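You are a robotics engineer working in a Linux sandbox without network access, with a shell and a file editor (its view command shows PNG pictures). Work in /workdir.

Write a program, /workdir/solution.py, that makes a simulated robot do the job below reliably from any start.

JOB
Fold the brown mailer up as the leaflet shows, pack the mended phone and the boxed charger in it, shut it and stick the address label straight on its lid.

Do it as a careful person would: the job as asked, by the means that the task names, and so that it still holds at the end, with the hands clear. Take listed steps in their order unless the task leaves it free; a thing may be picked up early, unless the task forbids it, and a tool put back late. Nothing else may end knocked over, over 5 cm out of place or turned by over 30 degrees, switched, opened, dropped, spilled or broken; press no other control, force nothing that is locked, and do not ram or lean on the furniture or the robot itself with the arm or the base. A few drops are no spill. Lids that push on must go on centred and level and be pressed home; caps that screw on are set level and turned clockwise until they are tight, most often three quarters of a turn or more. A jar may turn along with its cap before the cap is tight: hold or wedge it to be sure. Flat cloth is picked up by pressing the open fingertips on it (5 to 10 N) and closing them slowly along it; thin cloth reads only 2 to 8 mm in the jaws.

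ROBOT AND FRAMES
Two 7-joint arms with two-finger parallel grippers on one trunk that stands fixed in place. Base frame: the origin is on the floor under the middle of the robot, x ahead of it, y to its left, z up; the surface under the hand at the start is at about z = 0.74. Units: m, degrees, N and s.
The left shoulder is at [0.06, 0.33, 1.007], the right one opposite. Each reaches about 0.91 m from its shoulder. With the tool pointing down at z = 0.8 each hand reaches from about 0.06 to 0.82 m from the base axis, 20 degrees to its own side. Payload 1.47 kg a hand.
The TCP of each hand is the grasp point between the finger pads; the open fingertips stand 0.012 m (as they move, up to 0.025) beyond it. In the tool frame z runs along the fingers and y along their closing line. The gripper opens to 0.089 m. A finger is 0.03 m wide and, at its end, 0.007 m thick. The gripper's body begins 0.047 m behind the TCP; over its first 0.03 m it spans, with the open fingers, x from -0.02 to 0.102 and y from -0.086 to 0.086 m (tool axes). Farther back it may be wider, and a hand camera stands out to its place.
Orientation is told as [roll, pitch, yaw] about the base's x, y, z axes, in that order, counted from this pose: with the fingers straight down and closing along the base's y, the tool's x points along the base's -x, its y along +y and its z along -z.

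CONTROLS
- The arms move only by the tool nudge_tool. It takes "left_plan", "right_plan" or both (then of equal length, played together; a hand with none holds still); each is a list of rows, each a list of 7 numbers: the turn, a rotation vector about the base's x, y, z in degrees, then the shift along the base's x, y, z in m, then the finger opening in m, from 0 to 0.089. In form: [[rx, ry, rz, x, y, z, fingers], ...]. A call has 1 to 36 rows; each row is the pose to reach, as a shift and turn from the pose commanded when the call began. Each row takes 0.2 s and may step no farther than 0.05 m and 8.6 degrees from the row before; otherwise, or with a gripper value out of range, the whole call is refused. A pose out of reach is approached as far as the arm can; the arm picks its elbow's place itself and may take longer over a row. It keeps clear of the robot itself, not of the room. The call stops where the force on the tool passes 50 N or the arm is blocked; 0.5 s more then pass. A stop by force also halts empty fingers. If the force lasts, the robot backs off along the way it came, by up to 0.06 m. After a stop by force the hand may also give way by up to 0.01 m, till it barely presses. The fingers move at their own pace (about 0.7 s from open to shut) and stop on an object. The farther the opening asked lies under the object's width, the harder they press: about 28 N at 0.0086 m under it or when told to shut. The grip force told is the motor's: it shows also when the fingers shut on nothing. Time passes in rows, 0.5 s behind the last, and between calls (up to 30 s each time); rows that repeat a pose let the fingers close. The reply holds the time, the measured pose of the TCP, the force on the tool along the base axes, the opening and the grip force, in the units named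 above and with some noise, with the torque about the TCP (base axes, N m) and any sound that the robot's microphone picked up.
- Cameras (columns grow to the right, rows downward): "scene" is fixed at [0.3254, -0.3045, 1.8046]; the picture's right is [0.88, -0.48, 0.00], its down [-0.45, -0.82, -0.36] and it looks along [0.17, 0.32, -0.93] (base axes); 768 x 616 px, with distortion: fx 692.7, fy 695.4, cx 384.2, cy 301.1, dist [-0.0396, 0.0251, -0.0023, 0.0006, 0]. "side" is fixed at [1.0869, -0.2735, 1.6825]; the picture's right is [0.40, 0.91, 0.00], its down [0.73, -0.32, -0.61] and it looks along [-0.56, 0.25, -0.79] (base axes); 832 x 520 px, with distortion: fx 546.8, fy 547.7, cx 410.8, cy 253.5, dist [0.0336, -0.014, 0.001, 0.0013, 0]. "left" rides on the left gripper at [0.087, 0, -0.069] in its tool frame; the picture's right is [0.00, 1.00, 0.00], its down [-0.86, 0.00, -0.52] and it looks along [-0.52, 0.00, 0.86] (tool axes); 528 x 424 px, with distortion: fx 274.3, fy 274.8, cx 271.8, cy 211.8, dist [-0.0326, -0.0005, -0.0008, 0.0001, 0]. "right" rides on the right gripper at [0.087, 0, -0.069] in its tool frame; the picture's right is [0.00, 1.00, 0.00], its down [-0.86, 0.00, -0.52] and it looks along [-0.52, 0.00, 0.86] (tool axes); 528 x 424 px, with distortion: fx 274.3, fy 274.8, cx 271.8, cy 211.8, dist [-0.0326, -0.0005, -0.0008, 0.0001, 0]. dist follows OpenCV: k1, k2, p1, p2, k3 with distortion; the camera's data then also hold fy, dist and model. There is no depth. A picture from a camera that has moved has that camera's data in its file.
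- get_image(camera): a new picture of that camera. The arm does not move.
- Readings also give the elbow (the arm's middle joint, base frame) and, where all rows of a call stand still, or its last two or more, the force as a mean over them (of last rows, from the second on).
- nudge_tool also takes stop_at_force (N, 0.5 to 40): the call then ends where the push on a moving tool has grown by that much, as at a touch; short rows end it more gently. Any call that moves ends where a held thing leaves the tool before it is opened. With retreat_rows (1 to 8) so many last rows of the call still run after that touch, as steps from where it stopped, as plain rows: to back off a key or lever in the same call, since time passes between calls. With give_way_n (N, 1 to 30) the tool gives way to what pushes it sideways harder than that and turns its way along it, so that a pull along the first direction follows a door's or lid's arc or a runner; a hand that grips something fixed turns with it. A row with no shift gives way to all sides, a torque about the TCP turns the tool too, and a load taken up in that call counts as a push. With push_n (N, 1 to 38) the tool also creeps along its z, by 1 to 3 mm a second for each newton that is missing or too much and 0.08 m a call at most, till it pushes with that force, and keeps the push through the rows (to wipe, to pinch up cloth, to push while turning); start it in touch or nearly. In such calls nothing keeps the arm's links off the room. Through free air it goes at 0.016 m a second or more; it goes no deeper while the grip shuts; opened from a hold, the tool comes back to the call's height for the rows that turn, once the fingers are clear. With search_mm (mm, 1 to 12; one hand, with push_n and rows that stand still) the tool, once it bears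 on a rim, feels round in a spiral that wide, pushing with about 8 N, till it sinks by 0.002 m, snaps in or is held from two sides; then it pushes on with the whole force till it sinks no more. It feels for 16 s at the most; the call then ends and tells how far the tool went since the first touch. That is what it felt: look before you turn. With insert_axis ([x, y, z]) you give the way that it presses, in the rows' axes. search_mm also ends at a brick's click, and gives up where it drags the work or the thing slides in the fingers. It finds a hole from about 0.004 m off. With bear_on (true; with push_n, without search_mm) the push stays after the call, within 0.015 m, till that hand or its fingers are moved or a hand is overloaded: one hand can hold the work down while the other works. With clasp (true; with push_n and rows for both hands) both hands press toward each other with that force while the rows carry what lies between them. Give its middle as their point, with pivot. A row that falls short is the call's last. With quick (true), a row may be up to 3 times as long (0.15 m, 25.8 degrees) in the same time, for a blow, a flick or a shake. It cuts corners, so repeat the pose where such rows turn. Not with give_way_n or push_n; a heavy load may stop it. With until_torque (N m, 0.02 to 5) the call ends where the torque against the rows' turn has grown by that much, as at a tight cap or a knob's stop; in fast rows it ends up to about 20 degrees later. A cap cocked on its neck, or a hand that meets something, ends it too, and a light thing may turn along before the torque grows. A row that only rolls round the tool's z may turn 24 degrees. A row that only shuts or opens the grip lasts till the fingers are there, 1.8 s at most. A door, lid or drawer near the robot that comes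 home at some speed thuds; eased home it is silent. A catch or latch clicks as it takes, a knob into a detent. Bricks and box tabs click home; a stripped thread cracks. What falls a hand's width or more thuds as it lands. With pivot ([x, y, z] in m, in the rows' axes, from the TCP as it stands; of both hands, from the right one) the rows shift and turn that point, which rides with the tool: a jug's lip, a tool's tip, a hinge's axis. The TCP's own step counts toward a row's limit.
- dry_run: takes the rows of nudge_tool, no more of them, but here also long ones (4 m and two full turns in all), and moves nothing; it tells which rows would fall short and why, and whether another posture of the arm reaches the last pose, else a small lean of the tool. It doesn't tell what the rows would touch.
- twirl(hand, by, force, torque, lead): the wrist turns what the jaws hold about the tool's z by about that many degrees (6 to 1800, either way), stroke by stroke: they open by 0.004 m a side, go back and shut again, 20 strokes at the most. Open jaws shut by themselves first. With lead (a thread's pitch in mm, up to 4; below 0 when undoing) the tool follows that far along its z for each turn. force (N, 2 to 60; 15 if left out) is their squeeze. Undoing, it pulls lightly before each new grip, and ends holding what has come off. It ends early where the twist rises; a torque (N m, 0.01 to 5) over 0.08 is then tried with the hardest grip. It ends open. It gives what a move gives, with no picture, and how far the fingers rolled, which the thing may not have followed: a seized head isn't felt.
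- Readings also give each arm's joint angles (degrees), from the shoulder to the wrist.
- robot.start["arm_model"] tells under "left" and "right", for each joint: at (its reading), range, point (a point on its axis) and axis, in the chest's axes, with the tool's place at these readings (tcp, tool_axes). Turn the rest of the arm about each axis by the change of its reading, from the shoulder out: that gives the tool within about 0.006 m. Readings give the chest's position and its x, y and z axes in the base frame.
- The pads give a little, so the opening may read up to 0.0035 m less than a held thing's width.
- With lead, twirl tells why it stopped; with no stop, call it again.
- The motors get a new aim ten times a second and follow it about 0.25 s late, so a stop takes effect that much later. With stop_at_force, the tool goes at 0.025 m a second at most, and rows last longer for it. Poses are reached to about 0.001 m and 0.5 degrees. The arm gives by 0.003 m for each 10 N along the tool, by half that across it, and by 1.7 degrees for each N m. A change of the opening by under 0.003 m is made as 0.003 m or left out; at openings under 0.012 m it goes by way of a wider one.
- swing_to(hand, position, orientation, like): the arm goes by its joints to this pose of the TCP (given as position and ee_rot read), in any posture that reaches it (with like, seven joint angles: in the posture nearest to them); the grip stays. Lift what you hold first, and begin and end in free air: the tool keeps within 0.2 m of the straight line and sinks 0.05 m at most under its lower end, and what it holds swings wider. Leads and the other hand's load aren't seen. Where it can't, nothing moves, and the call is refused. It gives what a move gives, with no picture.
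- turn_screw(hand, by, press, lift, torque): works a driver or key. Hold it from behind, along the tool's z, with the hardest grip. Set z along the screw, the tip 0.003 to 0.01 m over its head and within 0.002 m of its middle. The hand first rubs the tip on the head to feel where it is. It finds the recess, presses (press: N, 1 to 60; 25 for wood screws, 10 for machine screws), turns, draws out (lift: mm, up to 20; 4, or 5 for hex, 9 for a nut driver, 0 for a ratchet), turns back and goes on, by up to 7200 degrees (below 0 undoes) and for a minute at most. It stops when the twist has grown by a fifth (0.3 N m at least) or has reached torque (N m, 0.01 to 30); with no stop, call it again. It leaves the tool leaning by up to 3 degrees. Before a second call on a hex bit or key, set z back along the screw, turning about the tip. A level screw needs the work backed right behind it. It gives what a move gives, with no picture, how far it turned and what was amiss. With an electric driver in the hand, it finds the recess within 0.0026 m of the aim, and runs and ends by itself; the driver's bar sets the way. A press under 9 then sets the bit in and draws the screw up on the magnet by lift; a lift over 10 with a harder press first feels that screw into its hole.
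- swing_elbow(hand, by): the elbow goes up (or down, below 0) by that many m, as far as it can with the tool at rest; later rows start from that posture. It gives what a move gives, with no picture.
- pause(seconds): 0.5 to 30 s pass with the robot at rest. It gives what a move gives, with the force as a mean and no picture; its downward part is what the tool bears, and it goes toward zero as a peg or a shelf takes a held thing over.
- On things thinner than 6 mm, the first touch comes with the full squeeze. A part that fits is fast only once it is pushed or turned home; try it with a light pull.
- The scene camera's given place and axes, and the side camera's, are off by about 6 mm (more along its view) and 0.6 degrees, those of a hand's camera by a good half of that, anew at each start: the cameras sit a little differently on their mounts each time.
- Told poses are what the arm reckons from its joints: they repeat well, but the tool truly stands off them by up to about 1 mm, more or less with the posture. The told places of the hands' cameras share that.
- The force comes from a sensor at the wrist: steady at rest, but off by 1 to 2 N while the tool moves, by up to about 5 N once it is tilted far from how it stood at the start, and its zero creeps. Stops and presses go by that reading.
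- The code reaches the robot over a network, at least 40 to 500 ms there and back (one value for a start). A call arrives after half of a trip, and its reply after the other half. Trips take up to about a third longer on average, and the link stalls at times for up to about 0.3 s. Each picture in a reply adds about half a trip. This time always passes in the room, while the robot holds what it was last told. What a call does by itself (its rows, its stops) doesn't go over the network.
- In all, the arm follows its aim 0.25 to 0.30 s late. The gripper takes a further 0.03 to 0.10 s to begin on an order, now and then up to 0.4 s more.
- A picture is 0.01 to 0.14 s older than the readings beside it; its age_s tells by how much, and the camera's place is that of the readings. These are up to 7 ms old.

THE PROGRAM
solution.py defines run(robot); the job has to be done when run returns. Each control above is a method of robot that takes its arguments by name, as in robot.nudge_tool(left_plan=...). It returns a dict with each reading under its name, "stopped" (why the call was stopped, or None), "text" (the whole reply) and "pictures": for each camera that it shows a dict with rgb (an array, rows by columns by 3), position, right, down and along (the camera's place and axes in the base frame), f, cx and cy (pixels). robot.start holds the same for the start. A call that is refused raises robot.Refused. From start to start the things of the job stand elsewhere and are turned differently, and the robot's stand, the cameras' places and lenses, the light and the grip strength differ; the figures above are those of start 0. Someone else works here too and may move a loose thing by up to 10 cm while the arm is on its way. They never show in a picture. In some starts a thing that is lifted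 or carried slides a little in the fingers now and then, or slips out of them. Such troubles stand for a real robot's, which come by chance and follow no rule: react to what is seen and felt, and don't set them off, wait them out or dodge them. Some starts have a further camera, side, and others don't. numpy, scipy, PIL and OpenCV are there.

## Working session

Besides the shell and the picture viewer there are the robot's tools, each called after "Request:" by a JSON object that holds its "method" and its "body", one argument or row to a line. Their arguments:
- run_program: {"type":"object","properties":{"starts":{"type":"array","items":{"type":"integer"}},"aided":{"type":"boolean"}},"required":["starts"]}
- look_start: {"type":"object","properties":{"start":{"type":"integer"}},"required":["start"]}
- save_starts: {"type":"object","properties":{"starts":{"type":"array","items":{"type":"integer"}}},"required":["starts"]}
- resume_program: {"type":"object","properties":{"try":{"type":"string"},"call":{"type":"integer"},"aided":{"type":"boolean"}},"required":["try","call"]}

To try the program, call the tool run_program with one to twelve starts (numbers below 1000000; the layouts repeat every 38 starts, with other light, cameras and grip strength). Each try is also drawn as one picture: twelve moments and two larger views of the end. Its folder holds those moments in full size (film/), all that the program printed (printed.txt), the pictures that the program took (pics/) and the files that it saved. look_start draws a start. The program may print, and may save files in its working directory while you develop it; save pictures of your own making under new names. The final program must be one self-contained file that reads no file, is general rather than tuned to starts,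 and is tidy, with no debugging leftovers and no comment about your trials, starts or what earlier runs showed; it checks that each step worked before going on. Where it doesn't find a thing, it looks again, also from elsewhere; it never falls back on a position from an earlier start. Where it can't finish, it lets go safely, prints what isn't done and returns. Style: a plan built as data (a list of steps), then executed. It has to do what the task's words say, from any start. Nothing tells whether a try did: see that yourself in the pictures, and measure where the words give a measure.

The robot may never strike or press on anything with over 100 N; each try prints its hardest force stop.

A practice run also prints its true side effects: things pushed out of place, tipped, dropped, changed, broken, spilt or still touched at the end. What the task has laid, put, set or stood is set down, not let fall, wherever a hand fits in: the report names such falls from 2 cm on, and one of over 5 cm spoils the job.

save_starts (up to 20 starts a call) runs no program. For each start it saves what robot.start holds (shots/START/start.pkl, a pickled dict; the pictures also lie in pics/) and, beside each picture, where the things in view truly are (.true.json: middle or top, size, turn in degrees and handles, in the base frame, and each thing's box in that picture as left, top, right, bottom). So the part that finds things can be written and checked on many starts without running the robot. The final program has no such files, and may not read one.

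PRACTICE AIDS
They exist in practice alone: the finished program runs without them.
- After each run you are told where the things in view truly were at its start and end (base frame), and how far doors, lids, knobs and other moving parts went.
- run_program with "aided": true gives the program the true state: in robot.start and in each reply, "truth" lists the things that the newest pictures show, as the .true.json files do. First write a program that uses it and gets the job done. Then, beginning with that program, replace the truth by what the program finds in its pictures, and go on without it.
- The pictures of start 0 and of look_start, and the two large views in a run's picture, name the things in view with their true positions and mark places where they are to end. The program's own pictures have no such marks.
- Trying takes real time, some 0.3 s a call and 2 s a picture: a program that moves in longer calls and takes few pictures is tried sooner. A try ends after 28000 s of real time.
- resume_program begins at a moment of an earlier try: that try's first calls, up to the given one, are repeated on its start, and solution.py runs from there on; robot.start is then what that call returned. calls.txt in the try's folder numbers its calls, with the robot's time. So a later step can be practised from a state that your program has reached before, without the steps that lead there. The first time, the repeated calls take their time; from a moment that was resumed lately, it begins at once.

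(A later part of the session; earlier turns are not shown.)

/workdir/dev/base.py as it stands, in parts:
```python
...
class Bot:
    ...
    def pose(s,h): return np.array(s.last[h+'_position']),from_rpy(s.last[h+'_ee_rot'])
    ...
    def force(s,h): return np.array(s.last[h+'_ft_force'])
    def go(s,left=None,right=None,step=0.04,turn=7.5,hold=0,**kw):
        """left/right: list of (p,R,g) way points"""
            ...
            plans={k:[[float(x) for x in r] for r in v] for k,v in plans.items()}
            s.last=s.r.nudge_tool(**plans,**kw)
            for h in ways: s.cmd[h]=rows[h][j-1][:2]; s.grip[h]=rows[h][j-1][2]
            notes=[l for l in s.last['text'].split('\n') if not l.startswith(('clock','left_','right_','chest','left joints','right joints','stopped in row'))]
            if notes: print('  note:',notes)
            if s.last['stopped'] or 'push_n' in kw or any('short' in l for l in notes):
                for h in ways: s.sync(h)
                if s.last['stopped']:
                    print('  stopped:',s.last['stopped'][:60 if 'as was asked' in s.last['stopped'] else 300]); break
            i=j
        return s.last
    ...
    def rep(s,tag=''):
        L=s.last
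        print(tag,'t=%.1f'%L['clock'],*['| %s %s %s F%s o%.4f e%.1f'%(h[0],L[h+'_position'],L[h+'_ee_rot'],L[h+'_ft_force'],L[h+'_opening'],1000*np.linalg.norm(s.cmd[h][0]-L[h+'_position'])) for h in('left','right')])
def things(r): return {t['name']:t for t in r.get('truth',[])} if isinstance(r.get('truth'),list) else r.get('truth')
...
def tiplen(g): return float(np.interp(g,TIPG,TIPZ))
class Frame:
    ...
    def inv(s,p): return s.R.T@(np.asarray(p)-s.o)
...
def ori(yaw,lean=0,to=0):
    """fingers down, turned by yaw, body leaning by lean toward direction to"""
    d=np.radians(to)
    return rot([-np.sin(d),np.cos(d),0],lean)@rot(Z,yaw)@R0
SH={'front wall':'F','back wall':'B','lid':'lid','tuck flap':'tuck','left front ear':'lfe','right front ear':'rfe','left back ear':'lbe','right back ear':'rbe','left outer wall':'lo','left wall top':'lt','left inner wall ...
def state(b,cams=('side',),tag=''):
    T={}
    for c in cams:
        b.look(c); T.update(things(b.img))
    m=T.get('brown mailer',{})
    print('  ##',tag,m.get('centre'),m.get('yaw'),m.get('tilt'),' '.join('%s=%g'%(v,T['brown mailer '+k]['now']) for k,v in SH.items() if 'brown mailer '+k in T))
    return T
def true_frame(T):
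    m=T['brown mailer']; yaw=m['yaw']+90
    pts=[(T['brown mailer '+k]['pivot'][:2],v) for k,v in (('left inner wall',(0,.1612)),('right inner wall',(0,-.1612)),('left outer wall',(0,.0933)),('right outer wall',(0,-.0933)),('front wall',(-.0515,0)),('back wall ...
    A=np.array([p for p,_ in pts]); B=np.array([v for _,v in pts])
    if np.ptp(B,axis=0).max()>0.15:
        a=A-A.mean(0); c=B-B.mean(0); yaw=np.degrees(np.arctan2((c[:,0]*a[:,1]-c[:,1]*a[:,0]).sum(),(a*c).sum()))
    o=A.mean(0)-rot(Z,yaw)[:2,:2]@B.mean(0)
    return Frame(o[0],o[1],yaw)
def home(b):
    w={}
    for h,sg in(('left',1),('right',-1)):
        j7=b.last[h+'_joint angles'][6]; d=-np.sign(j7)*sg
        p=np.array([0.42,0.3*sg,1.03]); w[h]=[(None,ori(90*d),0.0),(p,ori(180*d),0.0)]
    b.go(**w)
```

```bash
cd /workdir; python3 - <<'E'
s=open('dev/base.py').read()
s=s.replace("""        print(tag,'t=%.1f'%L['clock'],*['| %s %s %s F%s o%.4f e%.1f'%(h[0],L[h+'_position'],L[h+'_ee_rot'],L[h+'_ft_force'],L[h+'_opening'],1000*np.linalg.norm(s.cmd[h][0]-L[h+'_position'])) for h in('left','right')])""",
"""        def f(h):
            p,R=s.pose(h); t=p+R[:,2]*tiplen(L[h+'_opening'])
            if getattr(s,'F',None): t=s.F.inv(t)
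            return '| %s %.1f %.1f %.1f F%.1f %.1f %.1f o%.1f e%.1f'%(h[0],*(1000*t),*L[h+'_ft_force'],1000*L[h+'_opening'],1000*np.linalg.norm(s.cmd[h][0]-p))
        print(tag,*[f(h) for h in('left','right')])""")
s=s.replace("""print('  stopped:',s.last['stopped'][:60 if 'as was asked' in s.last['stopped'] else 300]); break""","""print('  stopped:',s.last['stopped'][:30 if 'as was asked' in s.last['stopped'] else 300]); break""")
s=s.replace("""for k,v in SH.items() if 'brown mailer '+k in T))""","""for k,v in SH.items() if 'brown mailer '+k in T and T['brown mailer '+k]['now']!=0))""")
open('dev/base.py','w').write(s)
E
cat > dev/e3.py <<'E'
def run(robot):
    b=Bot(robot); F=b.F=true_frame(things(robot.start))
    RL=ori(180,20,90); RR=ori(0)
    home(b)
    b.go(right=[(None,ori(270),0),([0.42,-0.15,1.0],ori(340),0)])
    b.go(left=[F.tip([0.03,0.06,0.1],RL),F.tip([0.03,0.06,0.006],RL)],right=[F.tip([-0.135,-0.05,0.1],RR),F.tip([-0.135,-0.05,0.0003],RR)],hold=1); b.rep()
    b.go(left=[(None,None,None)],hold=7,push_n=12,bear_on=True,insert_axis=[0,0,-1]); b.rep('hold')
    b.go(right=[F.tip([-0.120,-0.05,0.0003],RR)],step=0.001,stop_at_force=3); b.rep('edge')
    for i in range(4):
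        b.go(right=[(b.cmd['right'][0]+[0.0005,0,0],None,None)],hold=2); b.rep('press')
        if b.force('right')[0]<-3: break
    tip=F.inv(b.cmd['right'][0])+[0.015,0,-0.0241]; print('edge at',tip)
    L=-0.0515-tip[0]
    def arc(a): a=np.radians(a); return F.tip([-0.0515-L*np.cos(a)-0.015,-0.05,tip[2]+L*np.sin(a)],RR)
    a0=0
    for a in (6,15,30,45,60):
        b.go(right=[arc(x) for x in np.arange(a0+3,a+1,3)],hold=2); b.rep('a%d'%a); a0=a; T=state(b)
        if a==15 and T['brown mailer front wall']['now']<3: return
    p=b.cmd['right'][0]
    b.go(right=[(p+[-0.05,0,0],None,None)],hold=2); state(b,tag='released')
    for a in (90,110,130):
        h=0.04; u=-0.0515-h/np.tan(np.radians(a))
        b.go(right=[F.tip([-0.135,-0.05,0.01],RR),F.tip([-0.095,-0.05,0.025],RR),F.tip([u-0.017,-0.05,h],RR)],step=0.008,hold=3); b.rep('push%d'%a); state(b)
        b.go(right=[F.tip([-0.135,-0.05,h],RR)],step=0.01,hold=2); state(b,tag='released')
    robot.pause(seconds=20); state(b,tag='20s later')
E
cat dev/base.py dev/e3.py > solution.py
```

```text
(no output)
```

Request:
{"method": "run_program", "body": {
  "starts": [5],
  "aided": true
}}

```text
start 5: the program ran to its end; ended at 27 s after 14 calls; force stops 0; side effects: post box is still touched; picture: runs/009_start5/film.png
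truly, at the start (base frame, m): brown mailer middle [0.543, 0.072, 0.741], turned -89.0 degrees; mended phone middle [0.687, -0.282, 0.754], turned 139.0 degrees; brown mailer inside top [0.547, 0.072, 0.743], turned -89.0 degrees; boxed charger middle [0.764, -0.194, 0.756], turned 139.0 degrees; address label middle [0.672, 0.381, 0.815], turned -55.0 degrees; brown mailer left front ear middle [0.461, 0.183, 0.741], turned to -0.0 degrees (shut 90.0, open 0.0); brown mailer front wall middle [0.461, 0.071, 0.741], turned to 0.0 degrees (shut 90.0, open 0.0); brown mailer left outer wall middle [0.541, 0.196, 0.741], turned to -0.0 degrees (shut 90.0, open 0.0); brown mailer left wall top middle [0.541, 0.229, 0.741], turned to -0.0 degrees (shut 90.0, open 0.0); brown mailer left inner wall middle [0.54, 0.262, 0.741], turned to -0.0 degrees (shut 90.0, open 0.0); brown mailer left back ear middle [0.622, 0.185, 0.741], turned to 0.0 degrees (shut 90.0, open 0.0); brown mailer right front ear middle [0.463, -0.042, 0.741], turned to -0.0 degrees (shut 90.0, open 0.0); brown mailer back wall middle [0.625, 0.073, 0.741], turned to -0.0 degrees (shut 90.0, open 0.0); brown mailer right outer wall middle [0.544, -0.052, 0.741], turned to -0.0 degrees (shut 90.0, open 0.0); brown mailer right wall top middle [0.544, -0.086, 0.741], turned to -0.0 degrees (shut 90.0, open 0.0); brown mailer left lid wing middle [0.704, 0.178, 0.741], turned to 0.0 degrees (shut 90.0, open 0.0)
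truly, at the end (base frame, m): brown mailer middle [0.546, 0.071, 0.741], turned -89.0 degrees; mended phone middle [0.687, -0.282, 0.754], turned 139.0 degrees; brown mailer inside top [0.55, 0.071, 0.743], turned -89.0 degrees; boxed charger middle [0.764, -0.194, 0.756], turned 139.0 degrees; address label middle [0.672, 0.381, 0.815], turned -55.0 degrees; brown mailer left outer wall middle [0.544, 0.195, 0.741], turned to 0.0 degrees (shut 90.0, open 0.0); brown mailer left back ear middle [0.625, 0.185, 0.742], turned to 0.0 degrees (shut 90.0, open 0.0); brown mailer front wall middle [0.465, 0.069, 0.742], turned to 1.3 degrees (shut 90.0, open 0.0); brown mailer right front ear middle [0.468, -0.043, 0.742], turned to 0.0 degrees (shut 90.0, open 0.0); brown mailer back wall middle [0.628, 0.072, 0.741], turned to 0.0 degrees (shut 90.0, open 0.0); brown mailer left wall top middle [0.543, 0.229, 0.742], turned to -0.0 degrees (shut 90.0, open 0.0); brown mailer left front ear middle [0.464, 0.182, 0.742], turned to 0.0 degrees (shut 90.0, open 0.0); brown mailer left inner wall middle [0.542, 0.262, 0.742], turned to -0.0 degrees (shut 90.0, open 0.0); brown mailer left lid wing middle [0.707, 0.178, 0.742], turned to 0.0 degrees (shut 90.0, open 0.0); brown mailer right outer wall middle [0.549, -0.053, 0.742], turned to 0.0 degrees (shut 90.0, open 0.0); brown mailer lid middle [0.709, 0.074, 0.742], turned to -0.0 degrees (shut 90.0, open 0.0)
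truly, parts that move: brown mailer left front ear turns from 90 (shut) to 0 (open) degrees: -0 at the start, -0 to -0 on the way, 0 at the end; brown mailer front wall turns from 90 (shut) to 0 (open) degrees: 0 at the start, 0 to 1.3 on the way, 1.3 at the end; brown mailer left outer wall turns from 90 (shut) to 0 (open) degrees: -0 at the start, -0 to -0 on the way, 0 at the end; brown mailer left wall top turns from 90 (shut) to 0 (open) degrees: -0 at the start, -0 to -0 on the way, -0 at the end; brown mailer left inner wall turns from 90 (shut) to 0 (open) degrees: -0 at the start, -0 to -0 on the way, -0 at the end; brown mailer left back ear turns from 90 (shut) to 0 (open) degrees: 0 at the start, 0 to 0 on the way, 0 at the end; brown mailer right front ear turns from 90 (shut) to 0 (open) degrees: -0 at the start, -0 to -0 on the way, 0 at the end; brown mailer back wall turns from 90 (shut) to 0 (open) degrees: -0 at the start, -0 to -0 on the way, 0 at the end
 | l 29.8 60.6 5.5 F0.1 -0.2 0.1 o0.0 e0.9 | r -135.7 -49.7 -0.3 F0.1 0.0 0.2 o0.0 e0.9
hold | l 31.7 60.2 3.6 F-2.6 1.4 11.3 o0.0 e0.0 | r -135.6 -49.7 0.2 F0.2 -0.1 0.2 o0.0 e0.7
  stopped: stopped in row 13 (right hand)
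edge | l 32.5 60.2 3.7 F-1.2 1.2 10.5 o0.0 e0.7 | r -124.9 -49.8 0.4 F0.1 0.0 -0.1 o0.0 e0.0
press | l 32.6 60.2 3.5 F-3.4 1.7 12.7 o0.0 e0.8 | r -125.2 -49.8 0.4 F0.0 0.1 -0.1 o0.0 e0.8
press | l 32.7 60.2 3.6 F-3.1 1.7 12.5 o0.0 e0.9 | r -124.4 -50.2 0.5 F0.2 0.0 0.0 o0.0 e0.6
press | l 32.7 60.1 3.6 F-2.8 1.5 12.4 o0.0 e1.0 | r -124.4 -49.9 0.3 F-1.8 -0.9 -0.1 o0.0 e0.9
press | l 32.9 60.1 3.6 F-2.5 1.3 12.4 o0.0 e1.2 | r -124.2 -49.8 0.4 F-1.8 -1.1 -0.5 o0.0 e1.2
edge at [-0.10793635 -0.04991011  0.0004    ]
a6 | l 33.1 59.6 3.5 F-2.1 1.0 12.1 o0.0 e1.4 | r -122.9 -49.7 6.4 F0.4 -0.3 -0.2 o0.0 e0.5
  ##  [0.546, 0.071, 0.741] -89.0 0 F=1.3
a15 | l 33.2 59.6 3.5 F-2.0 1.1 12.3 o0.0 e1.5 | r -121.8 -50.5 14.8 F0.1 -0.1 0.0 o0.0 e0.9
  ##  [0.546, 0.071, 0.741] -89.0 0 F=1.3
```

```bash
cd /workdir; cat > dev/e3.py <<'E'
def run(robot):
    b=Bot(robot); F=b.F=true_frame(things(robot.start))
    RL=ori(180,20,90); RR=ori(0)
    home(b)
    b.go(right=[(None,ori(270),0),([0.42,-0.15,1.0],ori(340),0)])
    b.go(left=[F.tip([0.03,0.06,0.1],RL),F.tip([0.03,0.06,0.006],RL)],right=[F.tip([-0.133,-0.05,0.1],RR),F.tip([-0.133,-0.05,0.0003],RR)],hold=1); b.rep()
    b.go(left=[(None,None,None)],hold=7,push_n=15,bear_on=True,insert_axis=[0,0,-1]); b.rep('hold')
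    b.go(right=[(None,None,None)],hold=7,push_n=4,insert_axis=[1,0,0]); b.rep('edge')
    tip=F.inv(b.cmd['right'][0])+[0.015,0,-0.0241]; print('edge at',tip)
    L=0.061
    def arc(a): a=np.radians(a); return np.array([L*(1-np.cos(a)),0,L*np.sin(a)])
    a0=0
    for a in (9,21,33,45):
        p=b.cmd['right'][0]
        b.go(right=[(p+arc(x)-arc(a0),None,None) for x in np.arange(a0,a+1,1.5)],hold=1,push_n=4,insert_axis=[1,0,0]); b.rep('a%d'%a); a0=a; T=state(b)
        if a==21 and T['brown mailer front wall']['now']<3: return
    p=b.cmd['right'][0]
    b.go(right=[(p+[-0.05,0,0],None,None)],hold=2); state(b,tag='released')
    for a in (90,110,130):
        h=0.04; u=-0.0515-h/np.tan(np.radians(a))
        b.go(right=[F.tip([-0.135,-0.05,0.01],RR),F.tip([-0.095,-0.05,0.025],RR),F.tip([u-0.017,-0.05,h],RR)],step=0.008,hold=3); b.rep('push%d'%a); state(b)
        b.go(right=[F.tip([-0.135,-0.05,h],RR)],step=0.01,hold=2); state(b,tag='released')
    robot.pause(seconds=20); state(b,tag='20s later')
E
cat dev/base.py dev/e3.py > solution.py
```

```text
(no output)
```

Request:
{"method": "run_program", "body": {
  "starts": [5],
  "aided": true
}}

```text
start 5: the program ran to its end; ended at 23 s after 10 calls; force stops 0; side effects: post box is still touched; picture: runs/010_start5/film.png
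truly, at the start (base frame, m): brown mailer middle [0.543, 0.072, 0.741], turned -89.0 degrees; mended phone middle [0.687, -0.282, 0.754], turned 139.0 degrees; brown mailer inside top [0.547, 0.072, 0.743], turned -89.0 degrees; boxed charger middle [0.764, -0.194, 0.756], turned 139.0 degrees; address label middle [0.672, 0.381, 0.815], turned -55.0 degrees; brown mailer left front ear middle [0.461, 0.183, 0.741], turned to -0.0 degrees (shut 90.0, open 0.0); brown mailer front wall middle [0.461, 0.071, 0.741], turned to 0.0 degrees (shut 90.0, open 0.0); brown mailer left outer wall middle [0.541, 0.196, 0.741], turned to -0.0 degrees (shut 90.0, open 0.0); brown mailer left wall top middle [0.541, 0.229, 0.741], turned to -0.0 degrees (shut 90.0, open 0.0); brown mailer left inner wall middle [0.54, 0.262, 0.741], turned to -0.0 degrees (shut 90.0, open 0.0); brown mailer left back ear middle [0.622, 0.185, 0.741], turned to 0.0 degrees (shut 90.0, open 0.0); brown mailer right front ear middle [0.463, -0.042, 0.741], turned to -0.0 degrees (shut 90.0, open 0.0); brown mailer back wall middle [0.625, 0.073, 0.741], turned to -0.0 degrees (shut 90.0, open 0.0); brown mailer right outer wall middle [0.544, -0.052, 0.741], turned to -0.0 degrees (shut 90.0, open 0.0); brown mailer right wall top middle [0.544, -0.086, 0.741], turned to -0.0 degrees (shut 90.0, open 0.0); brown mailer left lid wing middle [0.704, 0.178, 0.741], turned to 0.0 degrees (shut 90.0, open 0.0)
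truly, at the end (base frame, m): brown mailer middle [0.548, 0.07, 0.741], turned -88.0 degrees; mended phone middle [0.687, -0.282, 0.754], turned 139.0 degrees; brown mailer inside top [0.552, 0.071, 0.743], turned -88.0 degrees; boxed charger middle [0.764, -0.194, 0.756], turned 139.0 degrees; address label middle [0.672, 0.381, 0.815], turned -55.0 degrees; brown mailer left outer wall middle [0.545, 0.194, 0.742], turned to 0.0 degrees (shut 90.0, open 0.0); brown mailer front wall middle [0.466, 0.068, 0.742], turned to 1.0 degrees (shut 90.0, open 0.0); brown mailer left back ear middle [0.625, 0.185, 0.742], turned to 0.0 degrees (shut 90.0, open 0.0); brown mailer right front ear middle [0.471, -0.044, 0.742], turned to 0.0 degrees (shut 90.0, open 0.0); brown mailer back wall middle [0.63, 0.073, 0.741], turned to 0.0 degrees (shut 90.0, open 0.0); brown mailer left wall top middle [0.544, 0.228, 0.742], turned to -0.0 degrees (shut 90.0, open 0.0); brown mailer left front ear middle [0.464, 0.181, 0.742], turned to 0.0 degrees (shut 90.0, open 0.0); brown mailer left inner wall middle [0.543, 0.261, 0.742], turned to -0.0 degrees (shut 90.0, open 0.0); brown mailer right outer wall middle [0.552, -0.053, 0.742], turned to 0.0 degrees (shut 90.0, open 0.0); brown mailer left lid wing middle [0.708, 0.179, 0.742], turned to 0.0 degrees (shut 90.0, open 0.0); brown mailer lid middle [0.711, 0.075, 0.742], turned to -0.0 degrees (shut 90.0, open 0.0)
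truly, parts that move: brown mailer left front ear turns from 90 (shut) to 0 (open) degrees: -0 at the start, -0 to -0 on the way, 0 at the end; brown mailer front wall turns from 90 (shut) to 0 (open) degrees: 0 at the start, 0 to 1 on the way, 1 at the end; brown mailer left outer wall turns from 90 (shut) to 0 (open) degrees: -0 at the start, -0 to -0 on the way, 0 at the end; brown mailer left wall top turns from 90 (shut) to 0 (open) degrees: -0 at the start, -0 to -0 on the way, -0 at the end; brown mailer left inner wall turns from 90 (shut) to 0 (open) degrees: -0 at the start, -0 to -0 on the way, -0 at the end; brown mailer left back ear turns from 90 (shut) to 0 (open) degrees: 0 at the start, 0 to 0 on the way, 0 at the end; brown mailer right front ear turns from 90 (shut) to 0 (open) degrees: -0 at the start, -0 to -0 on the way, 0 at the end; brown mailer back wall turns from 90 (shut) to 0 (open) degrees: -0 at the start, -0 to -0 on the way, 0 at the end
 | l 29.3 60.1 5.4 F0.1 -0.3 0.1 o0.0 e0.9 | r -132.9 -50.1 0.0 F0.2 0.1 0.2 o0.0 e0.3
hold | l 31.7 59.7 3.4 F-4.7 1.1 15.1 o0.0 e0.0 | r -133.2 -50.1 0.4 F0.2 -0.1 0.2 o0.0 e0.3
edge | l 32.8 59.8 3.5 F-2.4 0.9 13.9 o0.0 e1.1 | r -123.6 -50.3 0.3 F-2.8 -0.7 1.1 o0.0 e0.0
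edge at [-0.10854064 -0.05030361  0.0003    ]
a9 | l 33.7 59.6 3.5 F-1.5 0.7 15.1 o0.0 e1.9 | r -118.0 -50.7 10.3 F0.2 -0.1 -0.1 o0.0 e0.0
  ##  [0.548, 0.07, 0.741] -88.0 0 F=1
a21 | l 33.8 59.6 3.5 F-1.5 0.7 15.2 o0.0 e2.0 | r -96.6 -50.6 22.0 F0.3 0.1 0.0 o0.0 e0.0
  ##  [0.548, 0.07, 0.741] -88.0 0 F=1
```

```bash
cd /workdir; cat >> dev/base.py <<'E'
def corners(g):
    h=g/2; return np.array([[sx*0.015,sy*yy,0] for sx in(-1,1) for sy in(-1,1) for yy in(h,h+0.0065)])
def low(R,g): return (corners(g)@R.T)[:,2].min()
E
cat > dev/e4.py <<'E'
def run(robot):
    b=Bot(robot); F=b.F=true_frame(things(robot.start))
    RL=ori(180,20,90)
    home(b)
    b.go(right=[(None,ori(270),0),([0.42,-0.15,1.0],ori(270),0)])
    b.go(left=[F.tip([0.03,0.07,0.1],RL),F.tip([0.03,0.07,0.006],RL)],right=[F.tip([-0.133,-0.05,0.1],ori(270))],hold=1)
    b.go(left=[(None,None,None)],hold=7,push_n=20,bear_on=True,insert_axis=[0,0,-1]); b.rep('hold')
    # yaw 270: tool y = +u
    for name,R,g,off in [('outer face',ori(270),0.0,(0,0.0065,0)),('inner pad',ori(270,4,180),0.085,(0,-0.0425,0)),('inner pad 12',ori(270,12,180),0.085,(0,-0.0425,0)),('side 20',ori(360,20,180),0.0,(-0.015,0,0))]:
        T=state(b,tag=name); F=b.F=true_frame(T)
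        dz=(R@np.array(off))[2]-low(R,g)
        b.go(right=[F.tip([-0.13,-0.04,0.03],R,g,off),F.tip([-0.119,-0.04,0.008+dz],R,g,off)],hold=3)
        b.go(right=[F.tip([-0.119,-0.04,-0.003+dz],R,g,off)],step=0.001,stop_at_force=1.5); b.rep('table (low corner %.1f)'%(1000*(F.inv(b.pose('right')[0]+b.pose('right')[1]@(np.array(off)+[0,0,tiplen(g)]))[2]-dz)))
        b.go(right=[(None,None,None)],hold=7,push_n=5,insert_axis=[1,0,0]); b.rep('edge')
        for i in range(4):
            p=b.cmd['right'][0]
            b.go(right=[(p+[0,0,0.002],None,None)],step=0.001,hold=2,push_n=5,insert_axis=[1,0,0]); b.rep(' up')
        T=state(b)
        if T['brown mailer front wall']['now']>4: print('WORKS'); 
        b.go(right=[(b.cmd['right'][0]+[0,0,0.03],None,None)])
E
cat dev/base.py dev/e4.py > solution.py
```

```text
(no output)
```

Request:
{"method": "run_program", "body": {
  "starts": [5],
  "aided": true
}}

```text
start 5: the program ran to its end; ended at 70 s after 45 calls; force stops 0; side effects: post box is still touched; picture: runs/011_start5/film.png
truly, at the start (base frame, m): brown mailer middle [0.543, 0.072, 0.741], turned -89.0 degrees; mended phone middle [0.687, -0.282, 0.754], turned 139.0 degrees; brown mailer inside top [0.547, 0.072, 0.743], turned -89.0 degrees; boxed charger middle [0.764, -0.194, 0.756], turned 139.0 degrees; address label middle [0.672, 0.381, 0.815], turned -55.0 degrees; brown mailer left front ear middle [0.461, 0.183, 0.741], turned to -0.0 degrees (shut 90.0, open 0.0); brown mailer front wall middle [0.461, 0.071, 0.741], turned to 0.0 degrees (shut 90.0, open 0.0); brown mailer left outer wall middle [0.541, 0.196, 0.741], turned to -0.0 degrees (shut 90.0, open 0.0); brown mailer left wall top middle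 [0.541, 0.229, 0.741], turned to -0.0 degrees (shut 90.0, open 0.0); brown mailer left inner wall middle [0.54, 0.262, 0.741], turned to -0.0 degrees (shut 90.0, open 0.0); brown mailer left back ear middle [0.622, 0.185, 0.741], turned to 0.0 degrees (shut 90.0, open 0.0); brown mailer right front ear middle [0.463, -0.042, 0.741], turned to -0.0 degrees (shut 90.0, open 0.0); brown mailer back wall middle [0.625, 0.073, 0.741], turned to -0.0 degrees (shut 90.0, open 0.0); brown mailer right outer wall middle [0.544, -0.052, 0.741], turned to -0.0 degrees (shut 90.0, open 0.0); brown mailer right wall top middle [0.544, -0.086, 0.741], turned to -0.0 degrees (shut 90.0, open 0.0); brown mailer left lid wing middle [0.704, 0.178, 0.741], turned to 0.0 degrees (shut 90.0, open 0.0)
truly, at the end (base frame, m): brown mailer middle [0.546, 0.071, 0.741], turned -90.0 degrees; mended phone middle [0.687, -0.282, 0.754], turned 139.0 degrees; brown mailer inside top [0.55, 0.071, 0.743], turned -90.0 degrees; boxed charger middle [0.764, -0.194, 0.756], turned 139.0 degrees; address label middle [0.672, 0.381, 0.815], turned -55.0 degrees; brown mailer left outer wall middle [0.545, 0.195, 0.742], turned to 0.1 degrees (shut 90.0, open 0.0); brown mailer left back ear middle [0.626, 0.184, 0.742], turned to 0.1 degrees (shut 90.0, open 0.0); brown mailer front wall middle [0.464, 0.07, 0.742], turned to -0.0 degrees (shut 90.0, open 0.0); brown mailer left wall top middle [0.545, 0.228, 0.742], turned to -0.0 degrees (shut 90.0, open 0.0); brown mailer right front ear middle [0.466, -0.043, 0.742], turned to -0.0 degrees (shut 90.0, open 0.0); brown mailer back wall middle [0.628, 0.071, 0.741], turned to 0.0 degrees (shut 90.0, open 0.0); brown mailer left inner wall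 middle [0.544, 0.261, 0.742], turned to -0.0 degrees (shut 90.0, open 0.0); brown mailer left front ear middle [0.464, 0.182, 0.742], turned to 0.0 degrees (shut 90.0, open 0.0); brown mailer left lid wing middle [0.708, 0.176, 0.742], turned to 0.0 degrees (shut 90.0, open 0.0); brown mailer right outer wall middle [0.547, -0.053, 0.742], turned to 0.1 degrees (shut 90.0, open 0.0); brown mailer lid middle [0.708, 0.072, 0.742], turned to -0.0 degrees (shut 90.0, open 0.0)
truly, parts that move: brown mailer left front ear turns from 90 (shut) to 0 (open) degrees: -0 at the start, -0 to -0 on the way, 0 at the end; brown mailer front wall turns from 90 (shut) to 0 (open) degrees: 0 at the start, 0 to 0.1 on the way, -0 at the end; brown mailer left outer wall turns from 90 (shut) to 0 (open) degrees: -0 at the start, -0 to 0.1 on the way, 0.1 at the end; brown mailer left wall top turns from 90 (shut) to 0 (open) degrees: -0 at the start, -0 to -0 on the way, -0 at the end; brown mailer left inner wall turns from 90 (shut) to 0 (open) degrees: -0 at the start, -0 to -0 on the way, -0 at the end; brown mailer left back ear turns from 90 (shut) to 0 (open) degrees: 0 at the start, 0 to 0.1 on the way, 0.1 at the end; brown mailer right front ear turns from 90 (shut) to 0 (open) degrees: -0 at the start, -0 to -0 on the way, -0 at the end; brown mailer back wall turns from 90 (shut) to 0 (open) degrees: -0 at the start, -0 to -0 on the way, 0 at the end
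o0.0 e0.0
 up | l 30.8 70.7 3.3 F-5.3 2.0 19.3 o0.0 e0.5 | r -121.7 -40.3 -3.6 F-5.9 -1.1 -0.4 o0.0 e0.0
 up | l 30.8 70.6 3.3 F-5.0 2.0 19.4 o0.0 e0.6 | r -121.6 -40.3 -2.8 F-4.7 -0.1 -2.9 o0.0 e0.0
 up | l 30.9 70.2 3.3 F-5.0 1.8 19.5 o0.0 e0.9 | r -114.1 -40.1 3.2 F0.1 -0.1 0.0 o0.0 e0.0
 up | l 31.0 70.2 3.3 F-5.0 1.9 19.5 o0.0 e1.0 | r -105.1 -40.5 4.5 F0.1 0.1 0.0 o0.0 e0.0
  ##  [0.545, 0.071, 0.741] -89.0 0 ro=0.2
  ## inner pad [0.545, 0.071, 0.741] -89.0 0 ro=0.2
table (low corner -2.3) | l 30.5 70.4 3.3 F-4.6 1.5 19.3 o0.0 e1.2 | r -76.2 -39.4 0.8 F0.1 -0.1 0.1 o84.7 e0.9
edge | l 30.5 70.4 3.3 F-4.0 1.3 19.0 o0.0 e1.2 | r -72.7 -40.0 0.4 F-5.4 -1.7 1.5 o86.1 e0.0
 up | l 30.6 70.4 3.3 F-4.3 1.5 19.2 o0.0 e1.3 | r -72.9 -40.0 0.6 F-4.6 -1.1 -0.9 o85.8 e0.0
 up | l 30.6 70.4 3.3 F-4.1 1.5 19.1 o0.0 e1.3 | r -72.8 -39.9 1.8 F-4.7 -0.1 -2.3 o85.1 e0.0
 up | l 30.7 70.4 3.3 F-4.5 1.6 19.3 o0.0 e1.4 | r -64.5 -39.5 6.8 F0.2 0.0 0.2 o84.7 e0.0
 up | l 30.7 70.3 3.3 F-4.0 1.3 18.9 o0.0 e1.4 | r -56.6 -40.0 8.5 F-0.2 0.0 0.0 o84.7 e0.0
  ##  [0.545, 0.071, 0.741] -89.0 0 lbe=0.1 ro=0.1
  ## inner pad 12 [0.545, 0.071, 0.741] -89.0 0 lbe=0.1 ro=0.1
table (low corner -2.3) | l 30.8 70.4 3.3 F-2.7 1.1 18.7 o0.0 e1.6 | r -77.2 -39.8 7.7 F0.3 0.2 0.2 o84.7 e0.7
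edge | l 30.8 70.4 3.3 F-3.6 1.4 20.1 o0.0 e1.6 | r -73.4 -40.0 6.9 F-4.5 -0.4 0.8 o85.8 e0.0
 up | l 30.8 70.4 3.3 F-3.6 1.2 20.2 o0.0 e1.6 | r -73.4 -40.0 7.0 F-5.4 -0.5 -0.7 o85.8 e0.0
 up | l 30.9 70.4 3.3 F-3.6 1.0 19.9 o0.0 e1.7 | r -73.6 -40.0 7.1 F-5.1 0.0 -3.5 o85.8 e0.0
 up | l 30.9 70.4 3.3 F-3.8 1.3 20.4 o0.0 e1.7 | r -65.4 -39.3 13.6 F0.0 0.0 0.1 o84.7 e0.0
 up | l 30.9 70.3 3.3 F-3.4 1.3 20.0 o0.0 e1.7 | r -57.1 -39.7 15.1 F-0.1 0.0 0.3 o84.7 e0.0
  ##  [0.546, 0.071, 0.741] -90.0 0 lbe=0.1 lo=0.1 ro=0.1
  ## side 20 [0.546, 0.071, 0.741] -90.0 0 lbe=0.1 lo=0.1 ro=0.1
table (low corner -2.8) | l 31.0 70.3 3.3 F-4.0 1.3 20.3 o0.0 e1.9 | r -133.5 -40.2 2.4 F0.0 0.1 0.1 o0.0 e0.5
edge | l 31.1 70.3 3.3 F-3.9 1.3 20.7 o0.0 e2.0 | r -116.2 -40.4 2.7 F-0.2 -0.1 0.1 o0.0 e0.0
 up | l 31.1 70.3 3.3 F-3.9 1.4 20.5 o0.0 e2.0 | r -108.2 -40.6 4.7 F-0.3 -0.1 0.2 o0.0 e0.0
 up | l 31.1 70.3 3.3 F-3.4 1.1 20.0 o0.0 e2.0 | r -100.2 -40.1 7.4 F-1.7 0.0 2.7 o0.0 e0.0
 up | l 31.1 70.3 3.3 F-3.4 1.2 20.2 o0.0 e2.0 | r -95.7 -40.7 8.3 F0.0 -0.1 0.1 o0.0 e0.0
 up | l 31.1 70.6 3.2 F-3.3 1.0 19.8 o0.0 e1.9 | r -86.4 -40.5 10.4 F-0.1 0.1 0.3 o0.0 e0.0
  ##  [0.546, 0.071, 0.741] -90.0 0 lbe=0.1 lo=0.1 ro=0.1
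```

```bash
cd /workdir; cat > dev/e4.py <<'E'
def run(robot):
    b=Bot(robot); F=b.F=true_frame(things(robot.start))
    RL=ori(180,20,90)
    home(b)
    b.go(left=[F.tip([0.0,0.0,0.1],ori(180),0.089),F.tip([0.0,0.0,0.006],ori(180),0.089)],hold=2)
    b.go(left=[(None,None,None)],hold=5,push_n=6); b.rep('press')
    b.go(left=[F.tip([0.04,0.0,0.003],ori(180),0.089)],step=0.008,hold=1,push_n=6); b.rep('drag')
    b.go(left=[F.tip([0.04,0.03,0.1],ori(180),0.0)])
    T=state(b,tag='dragged'); F=b.F=true_frame(T)
    b.go(right=[(None,ori(270),0),([0.42,-0.15,1.0],ori(270),0)])
    b.go(left=[F.tip([0.03,0.07,0.1],RL),F.tip([0.03,0.07,0.006],RL)],right=[F.tip([-0.133,-0.05,0.1],ori(270))],hold=1)
    b.go(left=[(None,None,None)],hold=7,push_n=20,bear_on=True,insert_axis=[0,0,-1]); b.rep('hold')
    # yaw 270: tool y = +u
    for name,R,g,off in [('outer face',ori(270),0.0,(0,0.0065,0)),('inner pad',ori(270,4,180),0.085,(0,-0.0425,0)),('inner pad 12',ori(270,12,180),0.085,(0,-0.0425,0)),('side 0',ori(360),0.0,(-0.015,0,0))]:
        T=state(b,tag=name); F=b.F=true_frame(T)
        dz=(R@np.array(off))[2]-low(R,g)
        b.go(right=[F.tip([-0.13,-0.04,0.03],R,g,off),F.tip([-0.119,-0.04,0.008+dz],R,g,off)],hold=3)
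        b.go(right=[F.tip([-0.119,-0.04,-0.003+dz],R,g,off)],step=0.001,stop_at_force=1.5); b.rep('table (low corner %.1f)'%(1000*(F.inv(b.pose('right')[0]+b.pose('right')[1]@(np.array(off)+[0,0,tiplen(g)]))[2]-dz)))
        b.go(right=[(None,None,None)],hold=7,push_n=5,insert_axis=[1,0,0]); b.rep('edge')
        for i in range(3):
            p=b.cmd['right'][0]
            b.go(right=[(p+[0,0,0.003],None,None)],step=0.001,hold=2,push_n=5,insert_axis=[1,0,0]); b.rep(' up')
        T=state(b)
        if T['brown mailer front wall']['now']>4: print('WORKS'); return
        b.go(right=[(b.cmd['right'][0]+[0,0,0.03],None,None)])
E
cat dev/base.py dev/e4.py > solution.py
```

```text
(no output)
```

Request:
{"method": "run_program", "body": {
  "starts": [5],
  "aided": true
}}

```text
start 5: the program ran to its end; ended at 60 s after 36 calls; force stops 0; side effects: post box is still touched; post box front is still touched; picture: runs/012_start5/film.png
truly, at the start (base frame, m): brown mailer middle [0.543, 0.072, 0.741], turned -89.0 degrees; mended phone middle [0.687, -0.282, 0.754], turned 139.0 degrees; brown mailer inside top [0.547, 0.072, 0.743], turned -89.0 degrees; boxed charger middle [0.764, -0.194, 0.756], turned 139.0 degrees; address label middle [0.672, 0.381, 0.815], turned -55.0 degrees; brown mailer left front ear middle [0.461, 0.183, 0.741], turned to -0.0 degrees (shut 90.0, open 0.0); brown mailer front wall middle [0.461, 0.071, 0.741], turned to 0.0 degrees (shut 90.0, open 0.0); brown mailer left outer wall middle [0.541, 0.196, 0.741], turned to -0.0 degrees (shut 90.0, open 0.0); brown mailer left wall top middle [0.541, 0.229, 0.741], turned to -0.0 degrees (shut 90.0, open 0.0); brown mailer left inner wall middle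 [0.54, 0.262, 0.741], turned to -0.0 degrees (shut 90.0, open 0.0); brown mailer left back ear middle [0.622, 0.185, 0.741], turned to 0.0 degrees (shut 90.0, open 0.0); brown mailer right front ear middle [0.463, -0.042, 0.741], turned to -0.0 degrees (shut 90.0, open 0.0); brown mailer back wall middle [0.625, 0.073, 0.741], turned to -0.0 degrees (shut 90.0, open 0.0); brown mailer right outer wall middle [0.544, -0.052, 0.741], turned to -0.0 degrees (shut 90.0, open 0.0); brown mailer right wall top middle [0.544, -0.086, 0.741], turned to -0.0 degrees (shut 90.0, open 0.0); brown mailer left lid wing middle [0.704, 0.178, 0.741], turned to 0.0 degrees (shut 90.0, open 0.0)
truly, at the end (base frame, m): brown mailer middle [0.583, 0.071, 0.741], turned -86.0 degrees; mended phone middle [0.687, -0.282, 0.754], turned 139.0 degrees; brown mailer inside top [0.587, 0.071, 0.743], turned -86.0 degrees; boxed charger middle [0.764, -0.194, 0.756], turned 139.0 degrees; address label middle [0.672, 0.381, 0.815], turned -55.0 degrees; brown mailer front wall middle [0.501, 0.066, 0.745], turned to 6.5 degrees (shut 90.0, open 0.0); brown mailer left outer wall middle [0.575, 0.195, 0.742], turned to 0.1 degrees (shut 90.0, open 0.0); brown mailer left back ear middle [0.656, 0.189, 0.742], turned to 0.3 degrees (shut 90.0, open 0.0); brown mailer right front ear middle [0.51, -0.046, 0.745], turned to 0.0 degrees (shut 90.0, open 0.0); brown mailer left wall top middle [0.572, 0.229, 0.742], turned to -0.0 degrees (shut 90.0, open 0.0); brown mailer back wall middle [0.665, 0.076, 0.741], turned to 0.0 degrees (shut 90.0, open 0.0); brown mailer right outer wall middle [0.591, -0.053, 0.742], turned to 0.0 degrees (shut 90.0, open 0.0); brown mailer left front ear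 middle [0.495, 0.178, 0.745], turned to 0.0 degrees (shut 90.0, open 0.0); brown mailer left inner wall middle [0.57, 0.262, 0.742], turned to -0.0 degrees (shut 90.0, open 0.0); brown mailer left lid wing middle [0.738, 0.186, 0.742], turned to 0.1 degrees (shut 90.0, open 0.0); brown mailer right wall top middle [0.593, -0.086, 0.742], turned to -0.0 degrees (shut 90.0, open 0.0)
truly, parts that move: brown mailer left front ear turns from 90 (shut) to 0 (open) degrees: -0 at the start, -0 to -0 on the way, 0 at the end; brown mailer front wall turns from 90 (shut) to 0 (open) degrees: 0 at the start, 0 to 6.5 on the way, 6.5 at the end; brown mailer left outer wall turns from 90 (shut) to 0 (open) degrees: -0 at the start, -0 to 0.2 on the way, 0.1 at the end; brown mailer left wall top turns from 90 (shut) to 0 (open) degrees: -0 at the start, -0 to -0 on the way, -0 at the end; brown mailer left inner wall turns from 90 (shut) to 0 (open) degrees: -0 at the start, -0 to -0 on the way, -0 at the end; brown mailer left back ear turns from 90 (shut) to 0 (open) degrees: 0 at the start, 0 to 0.3 on the way, 0.3 at the end; brown mailer right front ear turns from 90 (shut) to 0 (open) degrees: -0 at the start, -0 to -0 on the way, 0 at the end; brown mailer back wall turns from 90 (shut) to 0 (open) degrees: -0 at the start, -0 to -0 on the way, 0 at the end
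press | l 0.4 -0.4 2.6 F-2.1 0.9 6.5 o89.2 e0.0 | r -126.9 -371.1 265.8 F0.2 -0.2 0.1 o0.0 e0.7
drag | l 39.7 0.2 2.5 F-2.7 0.1 6.5 o89.2 e0.0 | r -126.8 -371.1 265.8 F0.1 -0.3 0.1 o0.0 e0.7
  ## dragged [0.572, 0.073, 0.742] -89.0 0 F=0.1 lbe=0.3 rbe=0.2 lo=0.1 ro=0.1
hold | l 31.1 69.6 3.3 F-5.9 1.8 19.4 o0.0 e0.0 | r -133.3 -50.0 99.6 F0.1 0.0 -0.1 o0.0 e0.5
  ## outer face [0.574, 0.072, 0.741] -90.0 0 F=0.1 lbe=0.3 lo=0.1 ro=0.2 lw=0.1
  stopped: stopped in row 10 (right hand)
table (low corner 0.2) | l 29.6 70.1 3.4 F-5.2 1.2 18.9 o0.0 e0.3 | r -126.8 -39.7 0.2 F0.0 0.0 0.2 o0.0 e0.0
edge | l 31.1 70.1 3.5 F-3.2 0.9 19.5 o0.0 e1.7 | r -116.4 -40.3 0.3 F-4.7 -1.8 2.2 o0.0 e0.0
 up | l 31.7 70.1 3.5 F-2.0 0.4 18.9 o0.0 e2.2 | r -114.8 -40.5 1.3 F-4.4 -1.5 -0.1 o0.0 e0.0
 up | l 32.1 70.1 3.5 F-2.2 0.9 19.1 o0.0 e2.6 | r -113.5 -41.4 4.3 F-3.9 -1.5 -1.0 o0.0 e0.0
 up | l 32.2 70.2 3.4 F-1.8 0.7 19.1 o0.0 e2.7 | r -106.7 -40.1 9.0 F-0.1 0.1 0.2 o0.0 e0.0
  ##  [0.578, 0.072, 0.741] -88.0 0 F=0.8 lbe=0.3 lo=0.1 lw=0.1
  ## inner pad [0.578, 0.072, 0.741] -88.0 0 F=0.8 lbe=0.3 lo=0.1 lw=0.1
  stopped: stopped in row 10 (right hand)
table (low corner 0.2) | l 29.4 70.1 3.3 F-3.1 1.1 20.7 o0.0 e2.9 | r -77.4 -39.6 3.5 F-0.2 0.0 0.0 o84.7 e0.0
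edge | l 29.7 70.1 3.3 F-2.1 0.9 20.0 o0.0 e3.2 | r -68.6 -40.5 3.3 F-4.5 -1.0 1.9 o86.1 e0.0
 up | l 30.1 70.0 3.4 F-1.9 1.1 20.3 o0.0 e3.6 | r -68.3 -40.8 4.6 F-4.1 -1.3 -0.6 o85.8 e0.0
 up | l 30.6 69.9 3.4 F-0.8 0.7 19.7 o0.0 e4.0 | r -66.8 -41.1 6.8 F-5.1 -2.3 -0.5 o86.1 e0.0
 up | l 30.7 69.9 3.4 F-0.8 0.7 19.9 o0.0 e4.1 | r -61.4 -40.1 12.4 F0.1 -0.2 0.1 o84.7 e0.0
  ##  [0.581, 0.071, 0.741] -87.0 0 F=0.7 lbe=0.3 lo=0.1 lw=0.1
  ## inner pad 12 [0.581, 0.071, 0.741] -87.0 0 F=0.7 lbe=0.3 lo=0.1 lw=0.1
  stopped: stopped in row 11 (right hand)
table (low corner -0.1) | l 29.4 69.9 3.4 F-0.4 0.3 19.6 o0.0 e4.2 | r -77.2 -40.1 9.7 F-0.1 -0.1 0.0 o84.7 e0.0
edge | l 29.5 69.9 3.4 F-0.1 0.2 19.1 o0.0 e4.2 | r -68.9 -40.7 9.4 F-5.0 -0.9 2.2 o86.4 e0.0
 up | l 29.8 69.9 3.4 F0.3 0.1 19.1 o0.0 e4.5 | r -68.0 -41.6 10.9 F-4.2 -1.6 -0.3 o86.1 e0.0
 up | l 29.9 69.9 3.4 F0.4 0.0 18.8 o0.0 e4.6 | r -67.3 -42.0 13.3 F-5.3 -2.4 -0.7 o86.1 e0.0
 up | l 30.1 69.9 3.3 F0.6 -0.1 18.8 o0.0 e4.8 | r -67.0 -42.1 16.8 F-3.7 -1.3 -0.9 o85.8 e0.0
  ##  [0.583, 0.071, 0.741] -86.0 0 F=6.5 lbe=0.3 lo=0.1 lw=0.1
WORKS
```

```bash
cd /workdir; cat > dev/e5.py <<'E'
def run(robot):
    b=Bot(robot); F=b.F=true_frame(things(robot.start))
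    RL=ori(180,20,90)
    home(b)
    b.go(left=[F.tip([0.0,0.0,0.1],ori(180),0.089),F.tip([0.0,0.0,0.006],ori(180),0.089)],hold=2)
    b.go(left=[(None,None,None)],hold=5,push_n=6)
    b.go(left=[F.tip([0.04,0.0,0.003],ori(180),0.089)],step=0.008,hold=1,push_n=6)
    b.go(left=[F.tip([0.04,0.03,0.1],ori(180),0.0)])
    T=state(b,tag='dragged'); F=b.F=true_frame(T)
    b.go(right=[(None,ori(270),0),([0.42,-0.15,1.0],ori(270),0)])
    b.go(left=[F.tip([0.03,0.07,0.1],RL),F.tip([0.03,0.07,0.006],RL)],right=[F.tip([-0.133,-0.05,0.1],ori(270))],hold=1)
    b.go(left=[(None,None,None)],hold=7,push_n=15,bear_on=True,insert_axis=[0,0,-1]); b.rep('hold')
    R,g=ori(270,14,180),0.024; off=(0,-g/2,0); v=-0.035
    dz=(R@np.array(off))[2]-low(R,g)
    P=lambda u,z,R=R:F.tip([u,v,z],R,g,off)
    b.go(right=[P(-0.13,0.03),P(-0.116,0.005+dz)],hold=3)
    b.go(right=[P(-0.116,-0.003+dz)],step=0.001,stop_at_force=1.5); b.rep('table')
    b.go(right=[(None,None,None)],hold=5,push_n=4,insert_axis=[1,0,0]); b.rep('edge')
    L=0.061
    def arc(a): a=np.radians(a); return np.array([L*(1-np.cos(a)),0,L*np.sin(a)])
    a0=0
    for a in (12,24):
        p=b.cmd['right'][0]
        b.go(right=[(p+arc(x)-arc(a0),None,None) for x in np.arange(a0+2,a+1,2)],hold=1,push_n=3,insert_axis=[1,0,0]); b.rep('a%d'%a); a0=a; T=state(b)
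    if T['brown mailer front wall']['now']<5: return
    F=b.F=true_frame(T)
    b.go(right=[P(-0.13,0.024)],hold=2); state(b,tag='released')
    b.go(right=[P(-0.13,0.004)])
    for a in (45,70,90,110,130,150):
        r=0.045; A=np.radians(a)
        b.go(right=[P(-0.0515-r*np.cos(x)-0.002*np.sin(x),0.0015+r*np.sin(x)-0.002*np.cos(x)) for x in np.radians(np.linspace(max(5,a-70),a,10))],hold=3); b.rep('push%d'%a); state(b)
        b.go(right=[P(-0.0515-r*np.cos(x)-0.002*np.sin(x),0.0015+r*np.sin(x)-0.002*np.cos(x)) for x in np.radians(np.linspace(a,max(5,a-70),10))],hold=2); state(b,tag='released')
    robot.pause(seconds=20); state(b,tag='20s later')
E
cat dev/base.py dev/e5.py > solution.py
```

```text
(no output)
```

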